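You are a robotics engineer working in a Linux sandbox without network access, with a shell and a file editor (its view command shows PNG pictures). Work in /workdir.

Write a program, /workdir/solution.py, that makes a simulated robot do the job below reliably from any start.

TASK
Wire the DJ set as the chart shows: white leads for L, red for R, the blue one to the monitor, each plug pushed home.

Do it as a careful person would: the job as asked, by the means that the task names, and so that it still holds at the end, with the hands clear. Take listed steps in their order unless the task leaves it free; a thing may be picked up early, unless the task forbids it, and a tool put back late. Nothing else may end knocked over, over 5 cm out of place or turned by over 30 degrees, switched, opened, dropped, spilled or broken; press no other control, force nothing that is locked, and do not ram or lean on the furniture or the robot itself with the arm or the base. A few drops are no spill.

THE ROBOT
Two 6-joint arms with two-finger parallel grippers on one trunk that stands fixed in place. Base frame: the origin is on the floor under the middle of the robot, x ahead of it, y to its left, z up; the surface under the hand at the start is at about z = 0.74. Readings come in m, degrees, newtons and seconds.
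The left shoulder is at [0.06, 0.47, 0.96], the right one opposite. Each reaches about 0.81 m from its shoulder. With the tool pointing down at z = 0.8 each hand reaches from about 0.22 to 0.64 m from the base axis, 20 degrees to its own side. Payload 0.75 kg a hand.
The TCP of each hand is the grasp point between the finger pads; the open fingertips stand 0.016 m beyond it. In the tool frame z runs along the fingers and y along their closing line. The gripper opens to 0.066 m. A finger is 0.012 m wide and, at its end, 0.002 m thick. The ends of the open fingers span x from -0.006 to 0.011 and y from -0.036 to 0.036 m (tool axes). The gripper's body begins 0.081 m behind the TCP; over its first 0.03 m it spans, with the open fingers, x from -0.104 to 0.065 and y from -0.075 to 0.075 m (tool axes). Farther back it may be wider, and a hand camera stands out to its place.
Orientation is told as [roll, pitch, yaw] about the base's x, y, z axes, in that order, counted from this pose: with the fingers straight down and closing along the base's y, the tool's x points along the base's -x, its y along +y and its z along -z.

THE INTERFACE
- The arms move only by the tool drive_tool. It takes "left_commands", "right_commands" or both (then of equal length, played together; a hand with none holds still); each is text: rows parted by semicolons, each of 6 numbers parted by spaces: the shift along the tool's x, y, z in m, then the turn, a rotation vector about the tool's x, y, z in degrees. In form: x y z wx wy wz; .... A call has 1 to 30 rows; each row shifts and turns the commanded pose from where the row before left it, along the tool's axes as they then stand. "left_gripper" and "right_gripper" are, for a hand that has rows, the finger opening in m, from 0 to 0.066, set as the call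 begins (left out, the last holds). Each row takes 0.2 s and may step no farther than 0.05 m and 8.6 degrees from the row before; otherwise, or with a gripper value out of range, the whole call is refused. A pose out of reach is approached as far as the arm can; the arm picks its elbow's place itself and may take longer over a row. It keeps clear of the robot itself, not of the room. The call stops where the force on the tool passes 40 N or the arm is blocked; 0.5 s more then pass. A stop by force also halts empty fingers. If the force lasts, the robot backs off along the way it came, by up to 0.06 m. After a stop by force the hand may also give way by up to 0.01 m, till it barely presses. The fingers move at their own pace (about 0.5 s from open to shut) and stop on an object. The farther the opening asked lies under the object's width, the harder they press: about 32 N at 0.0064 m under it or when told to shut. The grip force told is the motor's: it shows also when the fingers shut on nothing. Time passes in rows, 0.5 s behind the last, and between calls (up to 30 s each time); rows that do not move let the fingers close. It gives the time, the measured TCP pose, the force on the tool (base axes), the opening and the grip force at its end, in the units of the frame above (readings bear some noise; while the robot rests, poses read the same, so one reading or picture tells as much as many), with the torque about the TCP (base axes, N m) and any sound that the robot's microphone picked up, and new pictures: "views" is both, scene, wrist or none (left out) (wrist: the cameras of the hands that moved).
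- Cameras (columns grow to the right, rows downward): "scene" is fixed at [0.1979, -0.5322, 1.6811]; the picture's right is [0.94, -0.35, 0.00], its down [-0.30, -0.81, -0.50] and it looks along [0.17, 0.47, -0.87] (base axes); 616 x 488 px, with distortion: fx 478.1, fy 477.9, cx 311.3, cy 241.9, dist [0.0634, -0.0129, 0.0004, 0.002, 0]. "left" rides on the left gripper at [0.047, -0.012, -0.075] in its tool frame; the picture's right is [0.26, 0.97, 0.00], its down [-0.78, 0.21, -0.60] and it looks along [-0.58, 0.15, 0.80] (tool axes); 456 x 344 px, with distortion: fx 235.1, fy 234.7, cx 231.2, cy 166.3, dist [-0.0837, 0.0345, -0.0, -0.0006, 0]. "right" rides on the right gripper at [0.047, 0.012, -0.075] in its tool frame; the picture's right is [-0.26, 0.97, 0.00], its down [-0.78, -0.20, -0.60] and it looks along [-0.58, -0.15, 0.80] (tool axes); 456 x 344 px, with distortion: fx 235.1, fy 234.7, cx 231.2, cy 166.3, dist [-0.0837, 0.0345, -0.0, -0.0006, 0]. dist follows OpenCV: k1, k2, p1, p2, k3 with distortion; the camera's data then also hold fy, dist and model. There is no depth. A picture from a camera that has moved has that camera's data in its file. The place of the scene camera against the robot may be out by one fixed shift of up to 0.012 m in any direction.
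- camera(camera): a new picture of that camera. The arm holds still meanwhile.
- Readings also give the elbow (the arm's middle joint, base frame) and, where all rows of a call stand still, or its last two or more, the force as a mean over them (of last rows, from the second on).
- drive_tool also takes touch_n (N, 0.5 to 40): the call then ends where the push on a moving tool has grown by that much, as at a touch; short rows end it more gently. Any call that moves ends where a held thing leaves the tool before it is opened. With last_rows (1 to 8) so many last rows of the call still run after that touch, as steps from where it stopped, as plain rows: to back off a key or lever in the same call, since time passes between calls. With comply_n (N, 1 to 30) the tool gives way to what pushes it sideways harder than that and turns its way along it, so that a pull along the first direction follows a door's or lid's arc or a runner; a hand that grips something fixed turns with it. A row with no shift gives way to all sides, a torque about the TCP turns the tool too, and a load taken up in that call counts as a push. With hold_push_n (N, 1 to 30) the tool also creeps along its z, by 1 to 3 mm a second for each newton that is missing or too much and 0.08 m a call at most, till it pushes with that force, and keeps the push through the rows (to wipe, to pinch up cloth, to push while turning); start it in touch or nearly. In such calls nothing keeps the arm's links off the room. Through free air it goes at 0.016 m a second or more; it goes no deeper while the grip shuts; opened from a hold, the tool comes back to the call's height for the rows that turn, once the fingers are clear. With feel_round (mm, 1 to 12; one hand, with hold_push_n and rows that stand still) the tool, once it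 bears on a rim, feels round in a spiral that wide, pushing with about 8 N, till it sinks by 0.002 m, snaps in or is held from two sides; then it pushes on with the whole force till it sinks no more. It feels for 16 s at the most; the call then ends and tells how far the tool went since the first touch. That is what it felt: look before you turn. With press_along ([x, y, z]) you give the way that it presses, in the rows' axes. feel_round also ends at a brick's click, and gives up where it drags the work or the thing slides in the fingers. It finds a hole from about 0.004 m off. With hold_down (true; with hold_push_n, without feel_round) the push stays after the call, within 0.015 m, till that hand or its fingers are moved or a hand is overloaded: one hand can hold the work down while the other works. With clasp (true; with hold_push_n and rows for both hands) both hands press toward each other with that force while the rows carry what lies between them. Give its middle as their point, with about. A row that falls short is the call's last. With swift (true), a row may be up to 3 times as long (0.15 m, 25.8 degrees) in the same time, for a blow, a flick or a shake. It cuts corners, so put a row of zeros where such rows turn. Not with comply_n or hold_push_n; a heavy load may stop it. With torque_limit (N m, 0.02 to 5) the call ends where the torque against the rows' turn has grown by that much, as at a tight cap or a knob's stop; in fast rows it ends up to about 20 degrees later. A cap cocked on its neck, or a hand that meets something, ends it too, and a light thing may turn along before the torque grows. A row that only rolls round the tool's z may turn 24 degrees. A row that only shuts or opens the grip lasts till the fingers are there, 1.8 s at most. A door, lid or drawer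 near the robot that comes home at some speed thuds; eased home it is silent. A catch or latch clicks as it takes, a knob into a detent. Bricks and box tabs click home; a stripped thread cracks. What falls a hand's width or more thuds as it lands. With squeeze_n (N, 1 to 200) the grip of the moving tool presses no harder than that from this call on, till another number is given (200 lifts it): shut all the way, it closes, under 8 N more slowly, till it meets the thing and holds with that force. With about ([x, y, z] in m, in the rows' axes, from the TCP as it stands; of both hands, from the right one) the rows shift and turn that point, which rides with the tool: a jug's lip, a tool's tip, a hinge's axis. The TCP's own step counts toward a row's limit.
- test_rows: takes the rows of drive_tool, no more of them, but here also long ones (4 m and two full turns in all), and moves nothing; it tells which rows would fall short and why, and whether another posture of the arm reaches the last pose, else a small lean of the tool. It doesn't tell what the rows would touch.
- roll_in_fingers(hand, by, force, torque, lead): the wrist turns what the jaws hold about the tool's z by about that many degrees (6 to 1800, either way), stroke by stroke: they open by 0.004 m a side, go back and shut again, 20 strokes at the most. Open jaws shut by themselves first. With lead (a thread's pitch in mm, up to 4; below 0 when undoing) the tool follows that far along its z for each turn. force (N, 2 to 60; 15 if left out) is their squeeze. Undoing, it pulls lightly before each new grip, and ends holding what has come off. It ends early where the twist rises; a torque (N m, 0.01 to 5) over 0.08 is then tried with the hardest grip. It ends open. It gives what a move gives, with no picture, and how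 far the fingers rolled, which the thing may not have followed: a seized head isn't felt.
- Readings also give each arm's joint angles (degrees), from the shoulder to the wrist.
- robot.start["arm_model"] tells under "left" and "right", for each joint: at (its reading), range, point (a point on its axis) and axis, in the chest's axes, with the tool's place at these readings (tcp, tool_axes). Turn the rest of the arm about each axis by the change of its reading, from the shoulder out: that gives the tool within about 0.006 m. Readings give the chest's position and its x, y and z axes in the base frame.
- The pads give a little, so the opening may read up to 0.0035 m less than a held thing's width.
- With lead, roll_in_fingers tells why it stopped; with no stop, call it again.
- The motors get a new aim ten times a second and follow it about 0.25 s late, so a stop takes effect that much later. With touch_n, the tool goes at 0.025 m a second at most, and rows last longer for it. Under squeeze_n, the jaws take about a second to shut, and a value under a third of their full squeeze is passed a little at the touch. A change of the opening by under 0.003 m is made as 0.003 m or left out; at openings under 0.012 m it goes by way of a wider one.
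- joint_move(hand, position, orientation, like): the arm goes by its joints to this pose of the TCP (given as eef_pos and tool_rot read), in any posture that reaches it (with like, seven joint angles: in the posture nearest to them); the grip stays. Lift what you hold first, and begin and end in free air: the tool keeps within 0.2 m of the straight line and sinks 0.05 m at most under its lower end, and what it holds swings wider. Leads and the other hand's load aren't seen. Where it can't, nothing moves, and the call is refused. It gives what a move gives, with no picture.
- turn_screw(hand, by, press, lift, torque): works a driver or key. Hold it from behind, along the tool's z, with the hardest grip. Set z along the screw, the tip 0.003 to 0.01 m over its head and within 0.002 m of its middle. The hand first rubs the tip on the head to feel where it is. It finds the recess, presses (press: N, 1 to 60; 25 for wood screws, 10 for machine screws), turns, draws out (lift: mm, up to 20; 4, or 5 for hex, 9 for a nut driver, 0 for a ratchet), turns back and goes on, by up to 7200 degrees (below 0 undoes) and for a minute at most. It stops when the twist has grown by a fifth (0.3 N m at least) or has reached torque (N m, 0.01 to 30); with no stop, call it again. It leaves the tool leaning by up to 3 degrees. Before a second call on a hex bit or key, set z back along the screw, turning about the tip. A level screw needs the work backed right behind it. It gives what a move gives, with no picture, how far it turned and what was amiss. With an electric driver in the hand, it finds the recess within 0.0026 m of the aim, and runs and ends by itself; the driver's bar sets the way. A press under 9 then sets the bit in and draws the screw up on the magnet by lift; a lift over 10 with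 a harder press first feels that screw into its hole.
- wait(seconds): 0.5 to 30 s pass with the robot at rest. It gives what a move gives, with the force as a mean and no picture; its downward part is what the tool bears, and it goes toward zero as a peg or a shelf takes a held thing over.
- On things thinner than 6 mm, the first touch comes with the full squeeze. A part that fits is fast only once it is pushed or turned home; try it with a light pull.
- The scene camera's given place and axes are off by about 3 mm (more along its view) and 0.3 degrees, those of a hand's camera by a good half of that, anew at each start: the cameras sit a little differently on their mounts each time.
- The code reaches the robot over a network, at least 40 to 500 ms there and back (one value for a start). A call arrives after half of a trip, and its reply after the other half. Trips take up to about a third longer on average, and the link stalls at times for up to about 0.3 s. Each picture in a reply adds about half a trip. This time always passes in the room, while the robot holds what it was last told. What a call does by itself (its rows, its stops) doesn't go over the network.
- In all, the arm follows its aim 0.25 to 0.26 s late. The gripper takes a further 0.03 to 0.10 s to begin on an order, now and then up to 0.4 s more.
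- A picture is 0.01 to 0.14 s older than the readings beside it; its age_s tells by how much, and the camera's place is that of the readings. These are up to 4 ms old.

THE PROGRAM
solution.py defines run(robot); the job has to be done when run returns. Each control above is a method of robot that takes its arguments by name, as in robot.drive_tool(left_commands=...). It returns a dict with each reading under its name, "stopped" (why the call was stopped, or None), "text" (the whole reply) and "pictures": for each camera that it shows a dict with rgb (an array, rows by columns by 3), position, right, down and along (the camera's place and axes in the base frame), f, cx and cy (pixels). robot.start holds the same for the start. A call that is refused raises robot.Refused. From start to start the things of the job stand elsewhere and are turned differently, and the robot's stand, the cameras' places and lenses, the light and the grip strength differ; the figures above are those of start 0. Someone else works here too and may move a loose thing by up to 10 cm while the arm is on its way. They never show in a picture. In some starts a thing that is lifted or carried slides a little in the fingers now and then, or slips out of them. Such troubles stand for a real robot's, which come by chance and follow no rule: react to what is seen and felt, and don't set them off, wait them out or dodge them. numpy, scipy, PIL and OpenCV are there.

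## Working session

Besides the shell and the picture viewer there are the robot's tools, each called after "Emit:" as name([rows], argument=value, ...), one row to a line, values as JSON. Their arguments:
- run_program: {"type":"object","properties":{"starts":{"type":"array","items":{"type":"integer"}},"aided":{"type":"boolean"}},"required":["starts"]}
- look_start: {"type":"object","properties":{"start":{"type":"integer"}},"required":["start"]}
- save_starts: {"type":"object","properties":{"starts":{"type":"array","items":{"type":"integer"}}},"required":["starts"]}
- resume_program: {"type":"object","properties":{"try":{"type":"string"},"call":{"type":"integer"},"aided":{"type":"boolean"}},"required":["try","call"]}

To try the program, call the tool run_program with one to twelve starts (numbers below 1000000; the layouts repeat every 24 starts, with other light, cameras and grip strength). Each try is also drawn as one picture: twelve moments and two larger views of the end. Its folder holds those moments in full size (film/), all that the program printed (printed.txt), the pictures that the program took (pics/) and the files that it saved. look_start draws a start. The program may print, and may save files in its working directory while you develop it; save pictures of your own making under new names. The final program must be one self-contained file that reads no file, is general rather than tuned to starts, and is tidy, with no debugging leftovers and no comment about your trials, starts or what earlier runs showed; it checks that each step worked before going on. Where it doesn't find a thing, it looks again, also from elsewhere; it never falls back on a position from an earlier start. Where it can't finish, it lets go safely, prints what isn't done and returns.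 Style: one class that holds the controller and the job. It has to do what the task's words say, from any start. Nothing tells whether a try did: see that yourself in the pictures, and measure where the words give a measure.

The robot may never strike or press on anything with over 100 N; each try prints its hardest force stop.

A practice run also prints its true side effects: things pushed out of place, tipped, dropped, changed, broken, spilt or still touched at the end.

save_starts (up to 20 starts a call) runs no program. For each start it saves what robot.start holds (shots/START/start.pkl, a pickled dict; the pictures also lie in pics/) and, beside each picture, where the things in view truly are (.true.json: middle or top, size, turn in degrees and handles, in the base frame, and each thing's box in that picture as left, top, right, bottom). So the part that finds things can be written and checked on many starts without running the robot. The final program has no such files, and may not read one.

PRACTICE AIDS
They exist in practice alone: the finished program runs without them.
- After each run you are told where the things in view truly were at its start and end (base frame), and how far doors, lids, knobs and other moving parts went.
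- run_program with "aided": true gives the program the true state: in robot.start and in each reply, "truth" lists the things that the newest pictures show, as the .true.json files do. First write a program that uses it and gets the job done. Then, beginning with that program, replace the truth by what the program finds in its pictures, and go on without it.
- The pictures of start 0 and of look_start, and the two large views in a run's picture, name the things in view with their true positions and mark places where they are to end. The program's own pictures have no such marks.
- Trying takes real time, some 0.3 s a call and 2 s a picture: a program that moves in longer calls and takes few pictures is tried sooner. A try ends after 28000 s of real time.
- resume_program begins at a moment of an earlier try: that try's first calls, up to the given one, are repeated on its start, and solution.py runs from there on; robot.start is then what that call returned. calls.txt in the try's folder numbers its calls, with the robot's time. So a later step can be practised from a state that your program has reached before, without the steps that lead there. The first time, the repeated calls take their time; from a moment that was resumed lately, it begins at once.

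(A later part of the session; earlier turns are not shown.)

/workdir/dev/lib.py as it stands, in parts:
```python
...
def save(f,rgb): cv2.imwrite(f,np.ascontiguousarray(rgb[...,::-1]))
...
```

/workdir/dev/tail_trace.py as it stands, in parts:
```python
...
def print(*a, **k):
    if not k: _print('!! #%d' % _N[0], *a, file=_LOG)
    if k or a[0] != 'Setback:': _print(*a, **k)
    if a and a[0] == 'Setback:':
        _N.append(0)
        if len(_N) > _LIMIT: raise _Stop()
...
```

Emit:
run_program(starts=[100,101,102,103,104,105,106,107,108,109,110,111])

```text
start 100: the program ran to its end; ended at 2014 s after 880 calls; force stops 0; side effects: none; picture: runs/040_start100/film.png
truly, at the start (base frame, m): white lead middle [0.467, -0.024, 0.743]; white plug middle [0.47, 0.26, 0.747], turned 4.0 degrees; white plug middle [0.463, -0.308, 0.747], turned 4.0 degrees; red lead middle [0.419, 0.093, 0.743]; red plug middle [0.422, 0.377, 0.747], turned 173.0 degrees; red plug middle [0.418, -0.191, 0.747], turned 2.0 degrees; white lead middle [0.402, -0.138, 0.743]; white plug middle [0.409, 0.144, 0.747], turned -5.0 degrees; white plug middle [0.427, -0.421, 0.747], turned 13.0 degrees; red lead middle [0.36, 0.126, 0.743]; red plug middle [0.369, 0.41, 0.747], turned 171.0 degrees; red plug middle [0.352, -0.158, 0.747], turned 175.0 degrees; blue lead middle [0.293, -0.116, 0.744]; blue plug middle [0.299, 0.167, 0.747], turned 180.0 degrees; blue plug middle [0.302, -0.398, 0.747], turned 5.0 degrees; white lead middle [0.272, -0.001, 0.744]
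truly, at the end (base frame, m): white lead middle [0.371, -0.184, 0.759]; white plug middle [0.518, -0.12, 0.785], turned 87.0 degrees; white plug middle [0.518, -0.257, 0.785], turned 92.0 degrees; red lead middle [0.392, -0.269, 0.763]; red plug middle [0.518, -0.165, 0.785], turned 88.0 degrees; white lead middle [0.404, -0.214, 0.757]; white plug middle [0.517, -0.03, 0.785], turned -88.0 degrees; white plug middle [0.517, -0.404, 0.785], turned -91.0 degrees; red lead middle [0.397, -0.261, 0.766]; red plug middle [0.518, -0.075, 0.785], turned 80.0 degrees; red plug middle [0.518, -0.449, 0.785], turned 90.0 degrees; blue lead middle [0.381, 0.169, 0.764]; blue plug middle [0.511, 0.338, 0.785], turned -86.0 degrees; blue plug middle [0.517, 0.015, 0.785], turned -88.0 degrees; white lead middle [0.383, 0.196, 0.763]; white plug middle [0.518, 0.231, 0.785], turned 91.0 degrees
All plugs are home.

start 101: the program ran to its end; ended at 1571 s after 658 calls; force stops 0; side effects: none; picture: runs/040_start101/film.png
truly, at the start (base frame, m): white lead middle [0.459, 0.036, 0.743]; white plug middle [0.469, 0.319, 0.747], turned -4.0 degrees; white plug middle [0.463, -0.248, 0.747], turned 8.0 degrees; red lead middle [0.415, 0.101, 0.743]; red plug middle [0.411, 0.382, 0.747], turned 14.0 degrees; red plug middle [0.417, -0.18, 0.747], turned 4.0 degrees; white lead middle [0.38, -0.007, 0.743]; white plug middle [0.364, 0.271, 0.747], turned 4.0 degrees; white plug middle [0.391, -0.29, 0.747], turned 2.0 degrees; red lead middle [0.402, 0.145, 0.745]; red plug middle [0.459, 0.416, 0.747], turned -178.0 degrees; red plug middle [0.337, -0.126, 0.747], turned -1.0 degrees; blue lead middle [0.316, 0.147, 0.743]; blue plug middle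 [0.319, 0.432, 0.747], turned 5.0 degrees; blue plug middle [0.31, -0.136, 0.747], turned 177.0 degrees; white lead middle [0.269, 0.151, 0.744]
truly, at the end (base frame, m): white lead middle [0.387, -0.118, 0.764]; white plug middle [0.518, -0.02, 0.785], turned 89.0 degrees; white plug middle [0.518, -0.161, 0.785], turned -93.0 degrees; red lead middle [0.385, -0.164, 0.761]; red plug middle [0.518, -0.065, 0.785], turned -88.0 degrees; red plug middle [0.518, -0.206, 0.785], turned -92.0 degrees; white lead middle [0.381, 0.294, 0.762]; white plug middle [0.517, 0.342, 0.785], turned -83.0 degrees; white plug middle [0.517, 0.205, 0.785], turned 164.0 degrees; red lead middle [0.409, -0.17, 0.76]; red plug middle [0.518, 0.025, 0.785], turned 89.0 degrees; red plug middle [0.517, -0.362, 0.785], turned 91.0 degrees; blue lead middle [0.391, 0.283, 0.764]; blue plug middle [0.517, 0.464, 0.785], turned -90.0 degrees; blue plug middle [0.518, 0.115, 0.785], turned -108.0 degrees; white lead middle [0.401, -0.122, 0.768]
All plugs are home.

start 102: the program ran to its end; ended at 1533 s after 652 calls; force stops 0; side effects: none; picture: runs/040_start102/film.png
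truly, at the start (base frame, m): white lead middle [0.467, -0.045, 0.743]; white plug middle [0.47, 0.239, 0.747], turned 2.0 degrees; white plug middle [0.464, -0.329, 0.747], turned 6.0 degrees; red lead middle [0.415, 0.203, 0.743]; red plug middle [0.419, 0.487, 0.747], turned 179.0 degrees; red plug middle [0.413, -0.081, 0.747], turned -1.0 degrees; white lead middle [0.487, 0.148, 0.743]; white plug middle [0.48, 0.432, 0.747], turned 178.0 degrees; white plug middle [0.498, -0.136, 0.747], turned 4.0 degrees; red lead middle [0.365, 0.157, 0.745]; red plug middle [0.349, 0.435, 0.747], turned -1.0 degrees; red plug middle [0.487, -0.077, 0.753], turned -132.0 degrees; blue lead middle [0.32, 0.0, 0.743]; blue plug middle [0.301, 0.284, 0.747], turned 13.0 degrees; blue plug middle [0.343, -0.282, 0.747], turned -174.0 degrees; white lead middle [0.276, 0.122, 0.743]
truly, at the end (base frame, m): white lead middle [0.366, 0.273, 0.761]; white plug middle [0.518, 0.335, 0.785], turned -88.0 degrees; white plug middle [0.518, 0.205, 0.785], turned 95.0 degrees; red lead middle [0.368, -0.134, 0.762]; red plug middle [0.518, -0.065, 0.785], turned -86.0 degrees; red plug middle [0.518, -0.206, 0.785], turned -92.0 degrees; white lead middle [0.398, -0.136, 0.761]; white plug middle [0.518, -0.02, 0.785], turned 89.0 degrees; white plug middle [0.518, -0.161, 0.785], turned 93.0 degrees; red lead middle [0.399, -0.156, 0.762]; red plug middle [0.518, 0.025, 0.785], turned 89.0 degrees; red plug middle [0.518, -0.347, 0.785], turned 91.0 degrees; blue lead middle [0.39, 0.284, 0.762]; blue plug middle [0.518, 0.46, 0.785], turned -90.0 degrees; blue plug middle [0.518, 0.115, 0.785], turned 102.0 degrees; white lead middle [0.398, -0.116, 0.763]
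All plugs are home.

start 103: the program ran to its end; ended at 1927 s after 701 calls; force stops 0; side effects: none; picture: runs/040_start103/film.png
truly, at the start (base frame, m): white lead middle [0.471, 0.09, 0.743]; white plug middle [0.474, 0.374, 0.747], turned 4.0 degrees; white plug middle [0.468, -0.194, 0.747], turned 4.0 degrees; red lead middle [0.412, 0.155, 0.744]; red plug middle [0.409, 0.44, 0.747], turned -179.0 degrees; red plug middle [0.407, -0.128, 0.747], turned -4.0 degrees; white lead middle [0.411, -0.029, 0.743]; white plug middle [0.383, 0.248, 0.747], turned 88.0 degrees; white plug middle [0.391, -0.306, 0.747], turned -17.0 degrees; red lead middle [0.358, 0.135, 0.744]; red plug middle [0.378, 0.418, 0.747], turned -3.0 degrees; red plug middle [0.312, -0.144, 0.747], turned 175.0 degrees; blue lead middle [0.335, 0.029, 0.744]; blue plug middle [0.296, 0.308, 0.747], turned -129.0 degrees; blue plug middle [0.352, -0.252, 0.747], turned 177.0 degrees; white lead middle [0.295, 0.13, 0.743]
truly, at the end (base frame, m): white lead middle [0.367, -0.078, 0.761]; white plug middle [0.517, -0.019, 0.785], turned 88.0 degrees; red lead middle [0.368, -0.13, 0.762]; red plug middle [0.517, -0.064, 0.785], turned 86.0 degrees; white lead middle [0.381, 0.29, 0.762]; white plug middle [0.518, 0.336, 0.785], turned -82.0 degrees; white plug middle [0.518, 0.205, 0.785], turned 92.0 degrees; red lead middle [0.402, -0.159, 0.76]; red plug middle [0.517, 0.025, 0.785], turned 88.0 degrees; red plug middle [0.517, -0.347, 0.785], turned 89.0 degrees; blue lead middle [0.388, 0.282, 0.764]; blue plug middle [0.516, 0.46, 0.785], turned -90.0 degrees; blue plug middle [0.517, 0.116, 0.785], turned 106.0 degrees; white lead middle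 [0.398, -0.115, 0.761]; white plug middle [0.517, 0.07, 0.785], turned 86.0 degrees; white plug middle [0.517, -0.302, 0.785], turned -109.0 degrees
All plugs are home.

start 104: the program ran to its end; ended at 1921 s after 737 calls; force stops 0; side effects: none; picture: runs/040_start104/film.png
truly, at the start (base frame, m): white lead middle [0.445, -0.106, 0.744]; white plug middle [0.467, 0.173, 0.747], turned -39.0 degrees; white plug middle [0.459, -0.388, 0.747], turned 178.0 degrees; red lead middle [0.475, 0.014, 0.743]; red plug middle [0.45, 0.296, 0.747], turned 147.0 degrees; red plug middle [0.517, -0.267, 0.747], turned 10.0 degrees; white lead middle [0.388, -0.094, 0.743]; white plug middle [0.391, 0.19, 0.747], turned 172.0 degrees; white plug middle [0.388, -0.378, 0.747], turned 6.0 degrees; red lead middle [0.349, 0.016, 0.743]; red plug middle [0.346, 0.3, 0.747], turned 176.0 degrees; red plug middle [0.374, -0.265, 0.747], turned -173.0 degrees; blue lead middle [0.315, -0.103, 0.744]; blue plug middle [0.273, 0.177, 0.747], turned -141.0 degrees; blue plug middle [0.342, -0.386, 0.747], turned 20.0 degrees; white lead middle [0.287, 0.02, 0.743]
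truly, at the end (base frame, m): white lead middle [0.394, -0.235, 0.758]; white plug middle [0.518, -0.12, 0.785], turned 89.0 degrees; white plug middle [0.518, -0.258, 0.785], turned 93.0 degrees; red lead middle [0.396, -0.277, 0.764]; red plug middle [0.518, -0.165, 0.785], turned -88.0 degrees; red plug middle [0.518, -0.303, 0.785], turned -90.0 degrees; white lead middle [0.384, 0.192, 0.762]; white plug middle [0.517, 0.238, 0.785], turned 86.0 degrees; white plug middle [0.518, 0.105, 0.785], turned 92.0 degrees; red lead middle [0.394, -0.261, 0.766]; red plug middle [0.518, -0.075, 0.785], turned 75.0 degrees; red plug middle [0.509, -0.461, 0.785], turned -97.0 degrees; blue lead middle [0.39, 0.186, 0.763]; blue plug middle [0.517, 0.36, 0.785], turned 90.0 degrees; blue plug middle [0.518, 0.015, 0.785], turned 92.0 degrees; white lead middle [0.398, -0.219, 0.769]
Setback: a red plug is out of reach
All plugs are home.

start 105: the program ran to its end; ended at 1565 s after 640 calls; force stops 0; side effects: none; picture: runs/040_start105/film.png
truly, at the start (base frame, m): white lead middle [0.483, -0.111, 0.743]; white plug middle [0.486, 0.174, 0.747], turned 4.0 degrees; white plug middle [0.48, -0.395, 0.747], turned 4.0 degrees; red lead middle [0.451, 0.047, 0.743]; red plug middle [0.429, 0.331, 0.747], turned 28.0 degrees; red plug middle [0.468, -0.236, 0.747], turned 4.0 degrees; white lead middle [0.41, -0.119, 0.743]; white plug middle [0.314, 0.143, 0.747], turned 12.0 degrees; white plug middle [0.438, -0.4, 0.747], turned 176.0 degrees; red lead middle [0.333, 0.033, 0.743]; red plug middle [0.331, 0.317, 0.747], turned 177.0 degrees; red plug middle [0.337, -0.251, 0.747], turned 3.0 degrees; blue lead middle [0.324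, -0.189, 0.743]; blue plug middle [0.297, 0.094, 0.747], turned 11.0 degrees; blue plug middle [0.349, -0.472, 0.747], turned -177.0 degrees; white lead middle [0.25, 0.083, 0.745]
truly, at the end (base frame, m): white lead middle [0.38, -0.213, 0.759]; white plug middle [0.518, -0.258, 0.785], turned -92.0 degrees; red lead middle [0.372, -0.254, 0.759]; red plug middle [0.518, -0.303, 0.785], turned 105.0 degrees; white lead middle [0.379, 0.188, 0.76]; white plug middle [0.518, 0.246, 0.785], turned -87.0 degrees; white plug middle [0.518, 0.105, 0.785], turned -108.0 degrees; red lead middle [0.399, -0.255, 0.769]; red plug middle [0.518, -0.448, 0.785], turned -96.0 degrees; blue lead middle [0.392, 0.179, 0.763]; blue plug middle [0.516, 0.36, 0.785], turned 90.0 degrees; blue plug middle [0.518, 0.015, 0.785], turned 91.0 degrees; white lead middle [0.399, -0.221, 0.768]; white plug middle [0.518, -0.403, 0.785], turned -92.0 degrees; red lead middle [0.366, 0.14, 0.762]; red plug middle [0.518, 0.201, 0.785], turned -89.0 degrees
All plugs are home.

start 106: the program ran to its end; ended at 1593 s after 622 calls; force stops 0; side effects: none; picture: runs/040_start106/film.png
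truly, at the start (base frame, m): white lead middle [0.454, 0.217, 0.743]; white plug middle [0.464, 0.501, 0.747], turned 4.0 degrees; white plug middle [0.422, -0.065, 0.747], turned -4.0 degrees; red lead middle [0.478, 0.118, 0.744]; red plug middle [0.479, 0.402, 0.747], turned 179.0 degrees; red plug middle [0.508, -0.162, 0.747], turned -1.0 degrees; white lead middle [0.487, -0.007, 0.744]; white plug middle [0.491, 0.277, 0.747], turned -179.0 degrees; red lead middle [0.352, 0.124, 0.743]; red plug middle [0.361, 0.408, 0.747], turned 173.0 degrees; red plug middle [0.344, -0.16, 0.747], turned 174.0 degrees; blue lead middle [0.307, 0.045, 0.743]; blue plug middle [0.312, 0.33, 0.747], turned 5.0 degrees; blue plug middle [0.299, -0.238, 0.747], turned 176.0 degrees; white lead middle [0.271, 0.208, 0.743]; white plug middle [0.258, 0.489, 0.747], turned 6.0 degrees
truly, at the end (base frame, m): white lead middle [0.365, 0.328, 0.761]; white plug middle [0.516, 0.392, 0.785], turned 86.0 degrees; white plug middle [0.517, 0.255, 0.785], turned 93.0 degrees; red lead middle [0.369, -0.084, 0.763]; red plug middle [0.518, -0.015, 0.785], turned 89.0 degrees; red plug middle [0.518, -0.154, 0.785], turned 93.0 degrees; white lead middle [0.382, -0.066, 0.757]; white plug middle [0.518, 0.03, 0.785], turned 89.0 degrees; white plug middle [0.518, -0.109, 0.785], turned 94.0 degrees; red lead middle [0.404, -0.113, 0.767]; red plug middle [0.518, 0.075, 0.785], turned -85.0 degrees; red plug middle [0.518, -0.311, 0.785], turned -97.0 degrees; blue lead middle [0.39, 0.334, 0.762]; blue plug middle [0.517, 0.51, 0.785], turned -90.0 degrees; blue plug middle [0.518, 0.165, 0.785], turned 93.0 degrees; white lead middle [0.404, -0.078, 0.766]
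All plugs are home.

start 107: the program ran to its end; ended at 1728 s after 702 calls; force stops 0; side effects: none; picture: runs/040_start107/film.png
truly, at the start (base frame, m): white lead middle [0.426, -0.103, 0.745]; white plug middle [0.311, 0.154, 0.747], turned -141.0 degrees; white plug middle [0.467, -0.379, 0.747], turned -3.0 degrees; red lead middle [0.395, 0.049, 0.743]; red plug middle [0.379, 0.333, 0.747], turned 172.0 degrees; red plug middle [0.413, -0.234, 0.747], turned 11.0 degrees; white lead middle [0.468, -0.019, 0.743]; white plug middle [0.436, 0.262, 0.747], turned 179.0 degrees; white plug middle [0.498, -0.301, 0.747], turned 12.0 degrees; red lead middle [0.444, -0.069, 0.744]; red plug middle [0.496, 0.209, 0.747], turned 168.0 degrees; red plug middle [0.407, -0.349, 0.747], turned -7.0 degrees; blue lead middle [0.319, -0.003, 0.743]; blue plug middle [0.322, 0.28, 0.747], turned 8.0 degrees; blue plug middle [0.306, -0.285, 0.747], turned 173.0 degrees; white lead middle [0.281, 0.096, 0.743]
truly, at the end (base frame, m): white lead middle [0.394, 0.225, 0.761]; white plug middle [0.517, 0.241, 0.785], turned 89.0 degrees; white plug middle [0.518, 0.105, 0.785], turned 91.0 degrees; red lead middle [0.404, -0.264, 0.759]; red plug middle [0.517, -0.075, 0.785], turned -86.0 degrees; red plug middle [0.517, -0.449, 0.785], turned 88.0 degrees; white lead middle [0.376, -0.215, 0.759]; white plug middle [0.518, -0.12, 0.785], turned -88.0 degrees; white plug middle [0.518, -0.259, 0.785], turned -91.0 degrees; red lead middle [0.368, -0.225, 0.764]; red plug middle [0.518, -0.165, 0.785], turned -94.0 degrees; red plug middle [0.518, -0.304, 0.785], turned -26.0 degrees; blue lead middle [0.366, 0.181, 0.76]; blue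 plug middle [0.46, 0.363, 0.785], turned 87.0 degrees; blue plug middle [0.518, 0.015, 0.785], turned 92.0 degrees; white lead middle [0.397, -0.216, 0.772]
Setback: a plug slipped out of the left hand
Setback: a white plug is out of reach
All plugs are home.

start 108: the program ran to its end; ended at 2397 s after 883 calls; force stops 1, the hardest at 40 N; side effects: none; picture: runs/040_start108/film.png
truly, at the start (base frame, m): white lead middle [0.413, -0.022, 0.743]; white plug middle [0.407, 0.262, 0.747], turned 7.0 degrees; white plug middle [0.419, -0.306, 0.747], turned 6.0 degrees; red lead middle [0.382, 0.067, 0.745]; red plug middle [0.363, 0.348, 0.747], turned 1.0 degrees; red plug middle [0.371, -0.212, 0.747], turned 169.0 degrees; white lead middle [0.398, -0.127, 0.744]; white plug middle [0.399, 0.155, 0.748], turned -41.0 degrees; white plug middle [0.418, -0.411, 0.747], turned -177.0 degrees; red lead middle [0.303, 0.072, 0.743]; red plug middle [0.308, 0.356, 0.747], turned 174.0 degrees; red plug middle [0.299, -0.212, 0.747], turned 175.0 degrees; blue lead middle [0.232, -0.058, 0.743]; blue plug middle [0.243, 0.225, 0.747], turned 3.0 degrees; blue plug middle [0.213, -0.34, 0.747], turned 176.0 degrees; white lead middle [0.208, 0.079, 0.746]
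truly, at the end (base frame, m): white lead middle [0.326, -0.156, 0.757]; white plug middle [0.467, -0.07, 0.785], turned 85.0 degrees; white plug middle [0.466, -0.206, 0.785], turned -94.0 degrees; red lead middle [0.338, -0.192, 0.76]; red plug middle [0.468, -0.115, 0.785], turned 87.0 degrees; red plug middle [0.467, -0.252, 0.785], turned 95.0 degrees; white lead middle [0.324, 0.228, 0.757]; white plug middle [0.468, 0.283, 0.785], turned -89.0 degrees; white plug middle [0.467, 0.155, 0.785], turned 92.0 degrees; red lead middle [0.318, 0.187, 0.761]; red plug middle [0.468, 0.238, 0.785], turned -88.0 degrees; red plug middle [0.467, 0.11, 0.785], turned 120.0 degrees; blue lead middle [0.319, 0.229, 0.767]; blue plug middle [0.425, 0.42, 0.785], turned -78.0 degrees; blue plug middle [0.466, 0.065, 0.785], turned -90.0 degrees; white lead middle [0.348, -0.173, 0.765]
Setback: a white plug is out of reach
Setback: stopped in row 10 (left hand): the force on the tool passed its limit at 40 N (the readings are from after the stop); the commanded pose is now the measured one
Setback: a plug slipped out of the right hand
Setback: the plug in MAIN R is not seen
Setback: the plug has come out of MAIN R
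All plugs are home.

start 109: the program ran to its end; ended at 1667 s after 700 calls; force stops 2, the hardest at 46 N; side effects: none; picture: runs/040_start109/film.png
truly, at the start (base frame, m): white lead middle [0.489, -0.065, 0.744]; white plug middle [0.457, 0.216, 0.747], turned 12.0 degrees; white plug middle [0.499, -0.347, 0.747], turned -175.0 degrees; red lead middle [0.458, 0.037, 0.745]; red plug middle [0.421, 0.317, 0.747], turned -172.0 degrees; red plug middle [0.47, -0.244, 0.747], turned 0.0 degrees; white lead middle [0.393, -0.052, 0.743]; white plug middle [0.386, 0.232, 0.747], turned 175.0 degrees; white plug middle [0.402, -0.336, 0.747], turned 7.0 degrees; red lead middle [0.358, -0.065, 0.743]; red plug middle [0.348, 0.219, 0.747], turned 177.0 degrees; red plug middle [0.367, -0.349, 0.747], turned 178.0 degrees; blue lead middle [0.315, -0.048, 0.743]; blue plug middle [0.311, 0.237, 0.747], turned 6.0 degrees; blue plug middle [0.317, -0.331, 0.747], turned 178.0 degrees; white lead middle [0.264, 0.049, 0.743]
truly, at the end (base frame, m): white lead middle [0.388, -0.235, 0.762]; white plug middle [0.518, -0.12, 0.785], turned -92.0 degrees; white plug middle [0.518, -0.253, 0.785], turned 81.0 degrees; red lead middle [0.385, -0.282, 0.761]; red plug middle [0.518, -0.298, 0.785], turned 91.0 degrees; white lead middle [0.369, 0.165, 0.76]; white plug middle [0.517, 0.239, 0.785], turned -88.0 degrees; white plug middle [0.518, 0.105, 0.785], turned -176.0 degrees; red lead middle [0.367, 0.124, 0.76]; red plug middle [0.518, 0.194, 0.785], turned -88.0 degrees; blue lead middle [0.386, 0.177, 0.768]; blue plug middle [0.51, 0.374, 0.785], turned -69.0 degrees; white lead middle [0.398, -0.217, 0.765]; white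 plug middle [0.518, -0.403, 0.785], turned 92.0 degrees; red lead middle [0.395, -0.259, 0.77]; red plug middle [0.517, -0.447, 0.785], turned -91.0 degrees
Setback: a white plug is out of reach
Setback: stopped in row 10 (right hand): the arm was blocked (hand on something outside); the commanded pose is now the measured one
Setback: stopped in row 9 (right hand): the arm was blocked; the commanded pose is now the measured one
All plugs are home.

start 110: the program ran to its end; ended at 1436 s after 618 calls; force stops 0; side effects: none; picture: runs/040_start110/film.png
truly, at the start (base frame, m): white lead middle [0.531, 0.066, 0.744]; white plug middle [0.54, 0.347, 0.747], turned 176.0 degrees; white plug middle [0.51, -0.214, 0.747], turned 2.0 degrees; red lead middle [0.506, 0.175, 0.747]; red plug middle [0.492, 0.456, 0.747], turned 178.0 degrees; red plug middle [0.526, -0.106, 0.749], turned -17.0 degrees; white lead middle [0.451, 0.098, 0.743]; white plug middle [0.44, 0.381, 0.747], turned 176.0 degrees; white plug middle [0.464, -0.186, 0.747], turned 8.0 degrees; red lead middle [0.399, 0.065, 0.743]; red plug middle [0.399, 0.349, 0.747], turned 174.0 degrees; red plug middle [0.399, -0.219, 0.747], turned 175.0 degrees; blue lead middle [0.36, 0.08, 0.744]; blue plug middle [0.367, -0.203, 0.747], turned 5.0 degrees; white lead middle [0.348, 0.212, 0.743]; white plug middle [0.39, 0.491, 0.747], turned -5.0 degrees
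truly, at the end (base frame, m): white lead middle [0.425, -0.056, 0.756]; white plug middle [0.568, 0.03, 0.785], turned -87.0 degrees; white plug middle [0.565, -0.107, 0.785], turned -94.0 degrees; red lead middle [0.442, -0.109, 0.765]; red plug middle [0.568, -0.015, 0.785], turned 89.0 degrees; red plug middle [0.567, -0.152, 0.785], turned 93.0 degrees; white lead middle [0.423, 0.328, 0.759]; white plug middle [0.566, 0.387, 0.785], turned 87.0 degrees; white plug middle [0.568, 0.255, 0.785], turned 94.0 degrees; red lead middle [0.449, -0.108, 0.764]; red plug middle [0.568, 0.075, 0.785], turned -55.0 degrees; red plug middle [0.568, -0.3, 0.785], turned -90.0 degrees; blue lead middle [0.424, 0.328, 0.762]; blue plug middle [0.531, 0.517, 0.785], turned -86.0 degrees; blue plug middle [0.568, 0.165, 0.785], turned 98.0 degrees; white lead middle [0.451, -0.078, 0.766]
All plugs are home.

start 111: the program ran to its end; ended at 1479 s after 624 calls; force stops 1, the hardest at 51 N; side effects: none; picture: runs/040_start111/film.png
truly, at the start (base frame, m): white lead middle [0.447, -0.095, 0.743]; white plug middle [0.455, 0.189, 0.747], turned -168.0 degrees; white plug middle [0.445, -0.379, 0.747], turned 1.0 degrees; red lead middle [0.465, 0.043, 0.743]; red plug middle [0.492, -0.239, 0.747], turned 9.0 degrees; white lead middle [0.394, -0.089, 0.743]; white plug middle [0.388, 0.194, 0.747], turned 175.0 degrees; white plug middle [0.403, -0.374, 0.747], turned 7.0 degrees; red lead middle [0.352, 0.036, 0.743]; red plug middle [0.353, 0.32, 0.747], turned 175.0 degrees; red plug middle [0.351, -0.248, 0.747], turned 176.0 degrees; blue lead middle [0.308, -0.164, 0.743]; blue plug middle [0.31, 0.12, 0.747], turned 6.0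 degrees; blue plug middle [0.303, -0.448, 0.747], turned 177.0 degrees; white lead middle [0.274, 0.131, 0.744]; white plug middle [0.295, 0.413, 0.747], turned -2.0 degrees
truly, at the end (base frame, m): white lead middle [0.375, -0.217, 0.761]; white plug middle [0.517, -0.12, 0.785], turned 89.0 degrees; white plug middle [0.518, -0.253, 0.785], turned 96.0 degrees; red lead middle [0.371, -0.231, 0.764]; red plug middle [0.518, -0.165, 0.785], turned 87.0 degrees; red plug middle [0.518, -0.298, 0.785], turned -93.0 degrees; white lead middle [0.405, -0.221, 0.759]; white plug middle [0.518, -0.03, 0.785], turned 56.0 degrees; white plug middle [0.516, -0.414, 0.785], turned 88.0 degrees; red lead middle [0.401, -0.263, 0.762]; red plug middle [0.517, -0.075, 0.785], turned 75.0 degrees; red plug middle [0.513, -0.459, 0.785], turned 90.0 degrees; blue lead middle [0.39, 0.184, 0.76]; blue plug middle [0.512, 0.369, 0.785], turned 97.0 degrees; blue plug middle [0.518, 0.015, 0.785], turned 91.0 degrees; white lead middle [0.364, 0.164, 0.763]
Setback: the fingers did not get a white plug alone
All plugs are home.
```

```bash
cd /workdir/runs; ls 040_start107 040_start107/film; ls 040_start107/pics | wc -l; ls 040_start107/pics | tail -12; cat ../dev/t39.py; python3 -c "
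from PIL import Image
import glob
for f in sorted(glob.glob('040_start107/film/*'))+['040_start107/film.png']:
    try: print(f, Image.open(f).size)
    except Exception as e: print(f, e)
"
```

```text
040_start107:
calls.txt
film
film.png
pics
printed.txt
solution.py

040_start107/film:
00_0s.png
01_69s.png
02_136s.png
03_195s.png
04_282s.png
05_390s.png
06_606s.png
07_853s.png
08_1053s.png
09_1229s.png
10_1515s.png
11_1728s.png
820
757_right.json
757_right.png
758_right.json
758_right.png
759_right.json
759_right.png
760_right.json
760_right.png
761_left.json
761_left.png
761_right.json
761_right.png
# per push_home: held depth, roll, number of wiggles, outcome
import re,glob,sys
import numpy as np
for pat in sys.argv[1:]:
    rows=[]
    for d in sorted(glob.glob('../runs/%s_*'%pat)):
        L=open(d+'/log.txt').read().split('\n'); held=None; cur=None
        for l in L:
            m=re.match(r'  held (\w+) \[\s*(\S+)\s+(\S+)\s+(\S+?)\s*\] tilt (\S+)',l)
            if m:
                held=[float(m[k]) for k in (2,3,4,5)]
                if cur: cur['h1']=held
            if l.startswith('#') and 'push_home' in l.split(' ')[2]:
                if not cur: cur=dict(h0=held,h1=held,f=[],pop=False,stop=False)
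                cur['pop']|='left the tool' in l; cur['stop']|='STOP' in l
            m=re.match(r'  tip gap.*force (\d+)',l)
            if m and cur: cur['f'].append(int(m[1]))
            if l.startswith('== RESULT') and cur:
                t=np.radians(cur['h0'][3]); c=np.array(cur['h0'][:3]); depth=(c-[4.5,0,11])@[np.sin(t),0,np.cos(t)]
                rows.append((depth,max(cur['f'],default=0),sum(f>=16 for f in cur['f']),cur['pop'],cur['stop'],' home ' in l,np.linalg.norm(np.subtract(cur['h1'],cur['h0'])[:3]),d[-12:]+l[9:24])); cur=None
    print(pat,len(rows),'home',sum(r[5] for r in rows),'pop',sum(r[3] for r in rows),'stop',sum(r[4] for r in rows),'depth pct',np.percentile([r[0] for r in rows],[5,25,50,75,95]).round(1),'maxf',np.unique([r[1] for r in rows],return_counts=True))
    for r in rows:
        if not r[5] or r[4]: print('   depth %.1f maxf %d n16 %d pop %d stop %d home %d slid %.1f %s'%r)
040_start107/film/00_0s.png (640, 400)
040_start107/film/01_69s.png (640, 400)
040_start107/film/02_136s.png (640, 400)
040_start107/film/03_195s.png (640, 400)
040_start107/film/04_282s.png (640, 400)
040_start107/film/05_390s.png (640, 400)
040_start107/film/06_606s.png (640, 400)
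040_start107/film/07_853s.png (640, 400)
040_start107/film/08_1053s.png (640, 400)
040_start107/film/09_1229s.png (640, 400)
040_start107/film/10_1515s.png (640, 400)
040_start107/film/11_1728s.png (640, 400)
040_start107/film.png (1280, 1000)
```

View /workdir/runs/040_start107/film.png

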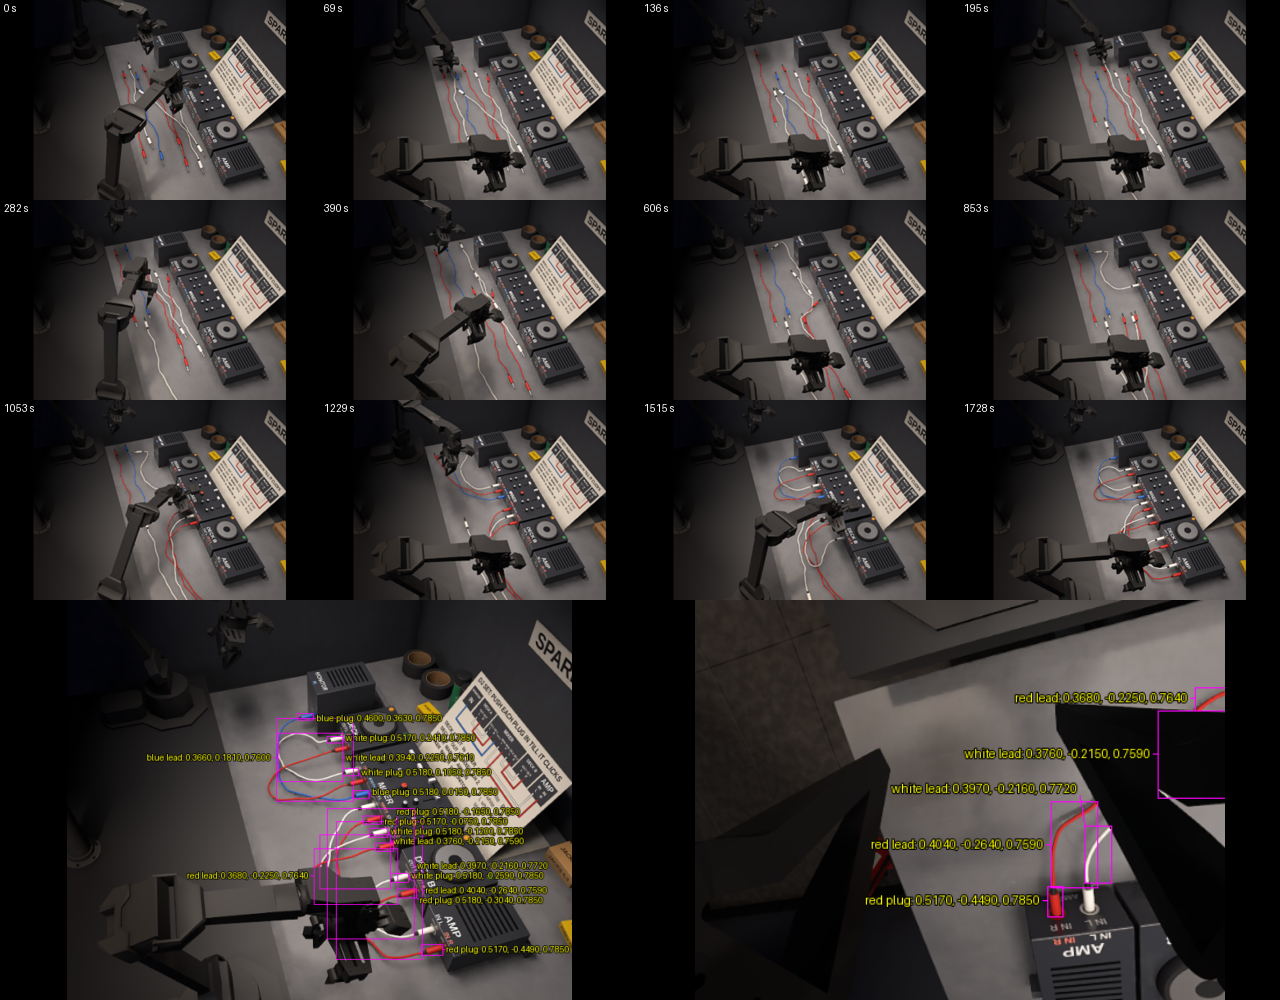

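```bash
cd /workdir/dev; cat > endm.py <<'EOF'
import sys,glob
from PIL import Image, ImageDraw
import numpy as np
run=sys.argv[1]; starts=sys.argv[2].split(',')
ims=[]
for s in starts:
    d='../runs/%s_start%s'%(run,s)
    f=sorted(glob.glob(d+'/film/*'))[-1]
    im=Image.open(f).convert('RGB').crop((215,45,505,395)).resize((522,630),Image.LANCZOS)
    a=np.asarray(im).astype(float)/255
    im=Image.fromarray((a**0.7*255).astype('uint8'))
    ImageDraw.Draw(im).text((4,4),s,fill=(255,255,0))
    ims.append(im)
W=3; H=(len(ims)+W-1)//W
out=Image.new('RGB',(522*W,630*H))
for i,im in enumerate(ims): out.paste(im,(522*(i%W),630*(i//W)))
out.save(sys.argv[3])
EOF
python3 endm.py 040 100,101,102,103,104,105 ../v/a.png; python3 endm.py 040 106,107,108,109,110,111 ../v/b.png; tail -25 ../runs/040_start107/calls.txt | cut -c1-200
```

```text
678 1681.8 s drive_tool
679 1682.9 s drive_tool
680 1684.1 s drive_tool
681 1685.3 s drive_tool
682 1686.3 s drive_tool
683 1687.7 s drive_tool
684 1690.3 s drive_tool
685 1692.5 s drive_tool
686 1696.4 s drive_tool
687 1700.2 s drive_tool
688 1702.5 s drive_tool
689 1704.1 s drive_tool
690 1705.4 s drive_tool
691 1706.7 s drive_tool
692 1710.5 s drive_tool
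693 1714.4 s drive_tool
694 1715.9 s drive_tool
695 1717.2 s drive_tool
696 1718.6 s drive_tool
697 1720.1 s drive_tool
698 1721.5 s drive_tool
699 1723.0 s drive_tool
700 1724.1 s drive_tool
701 1725.6 s drive_tool
702 1728.3 s drive_tool
```

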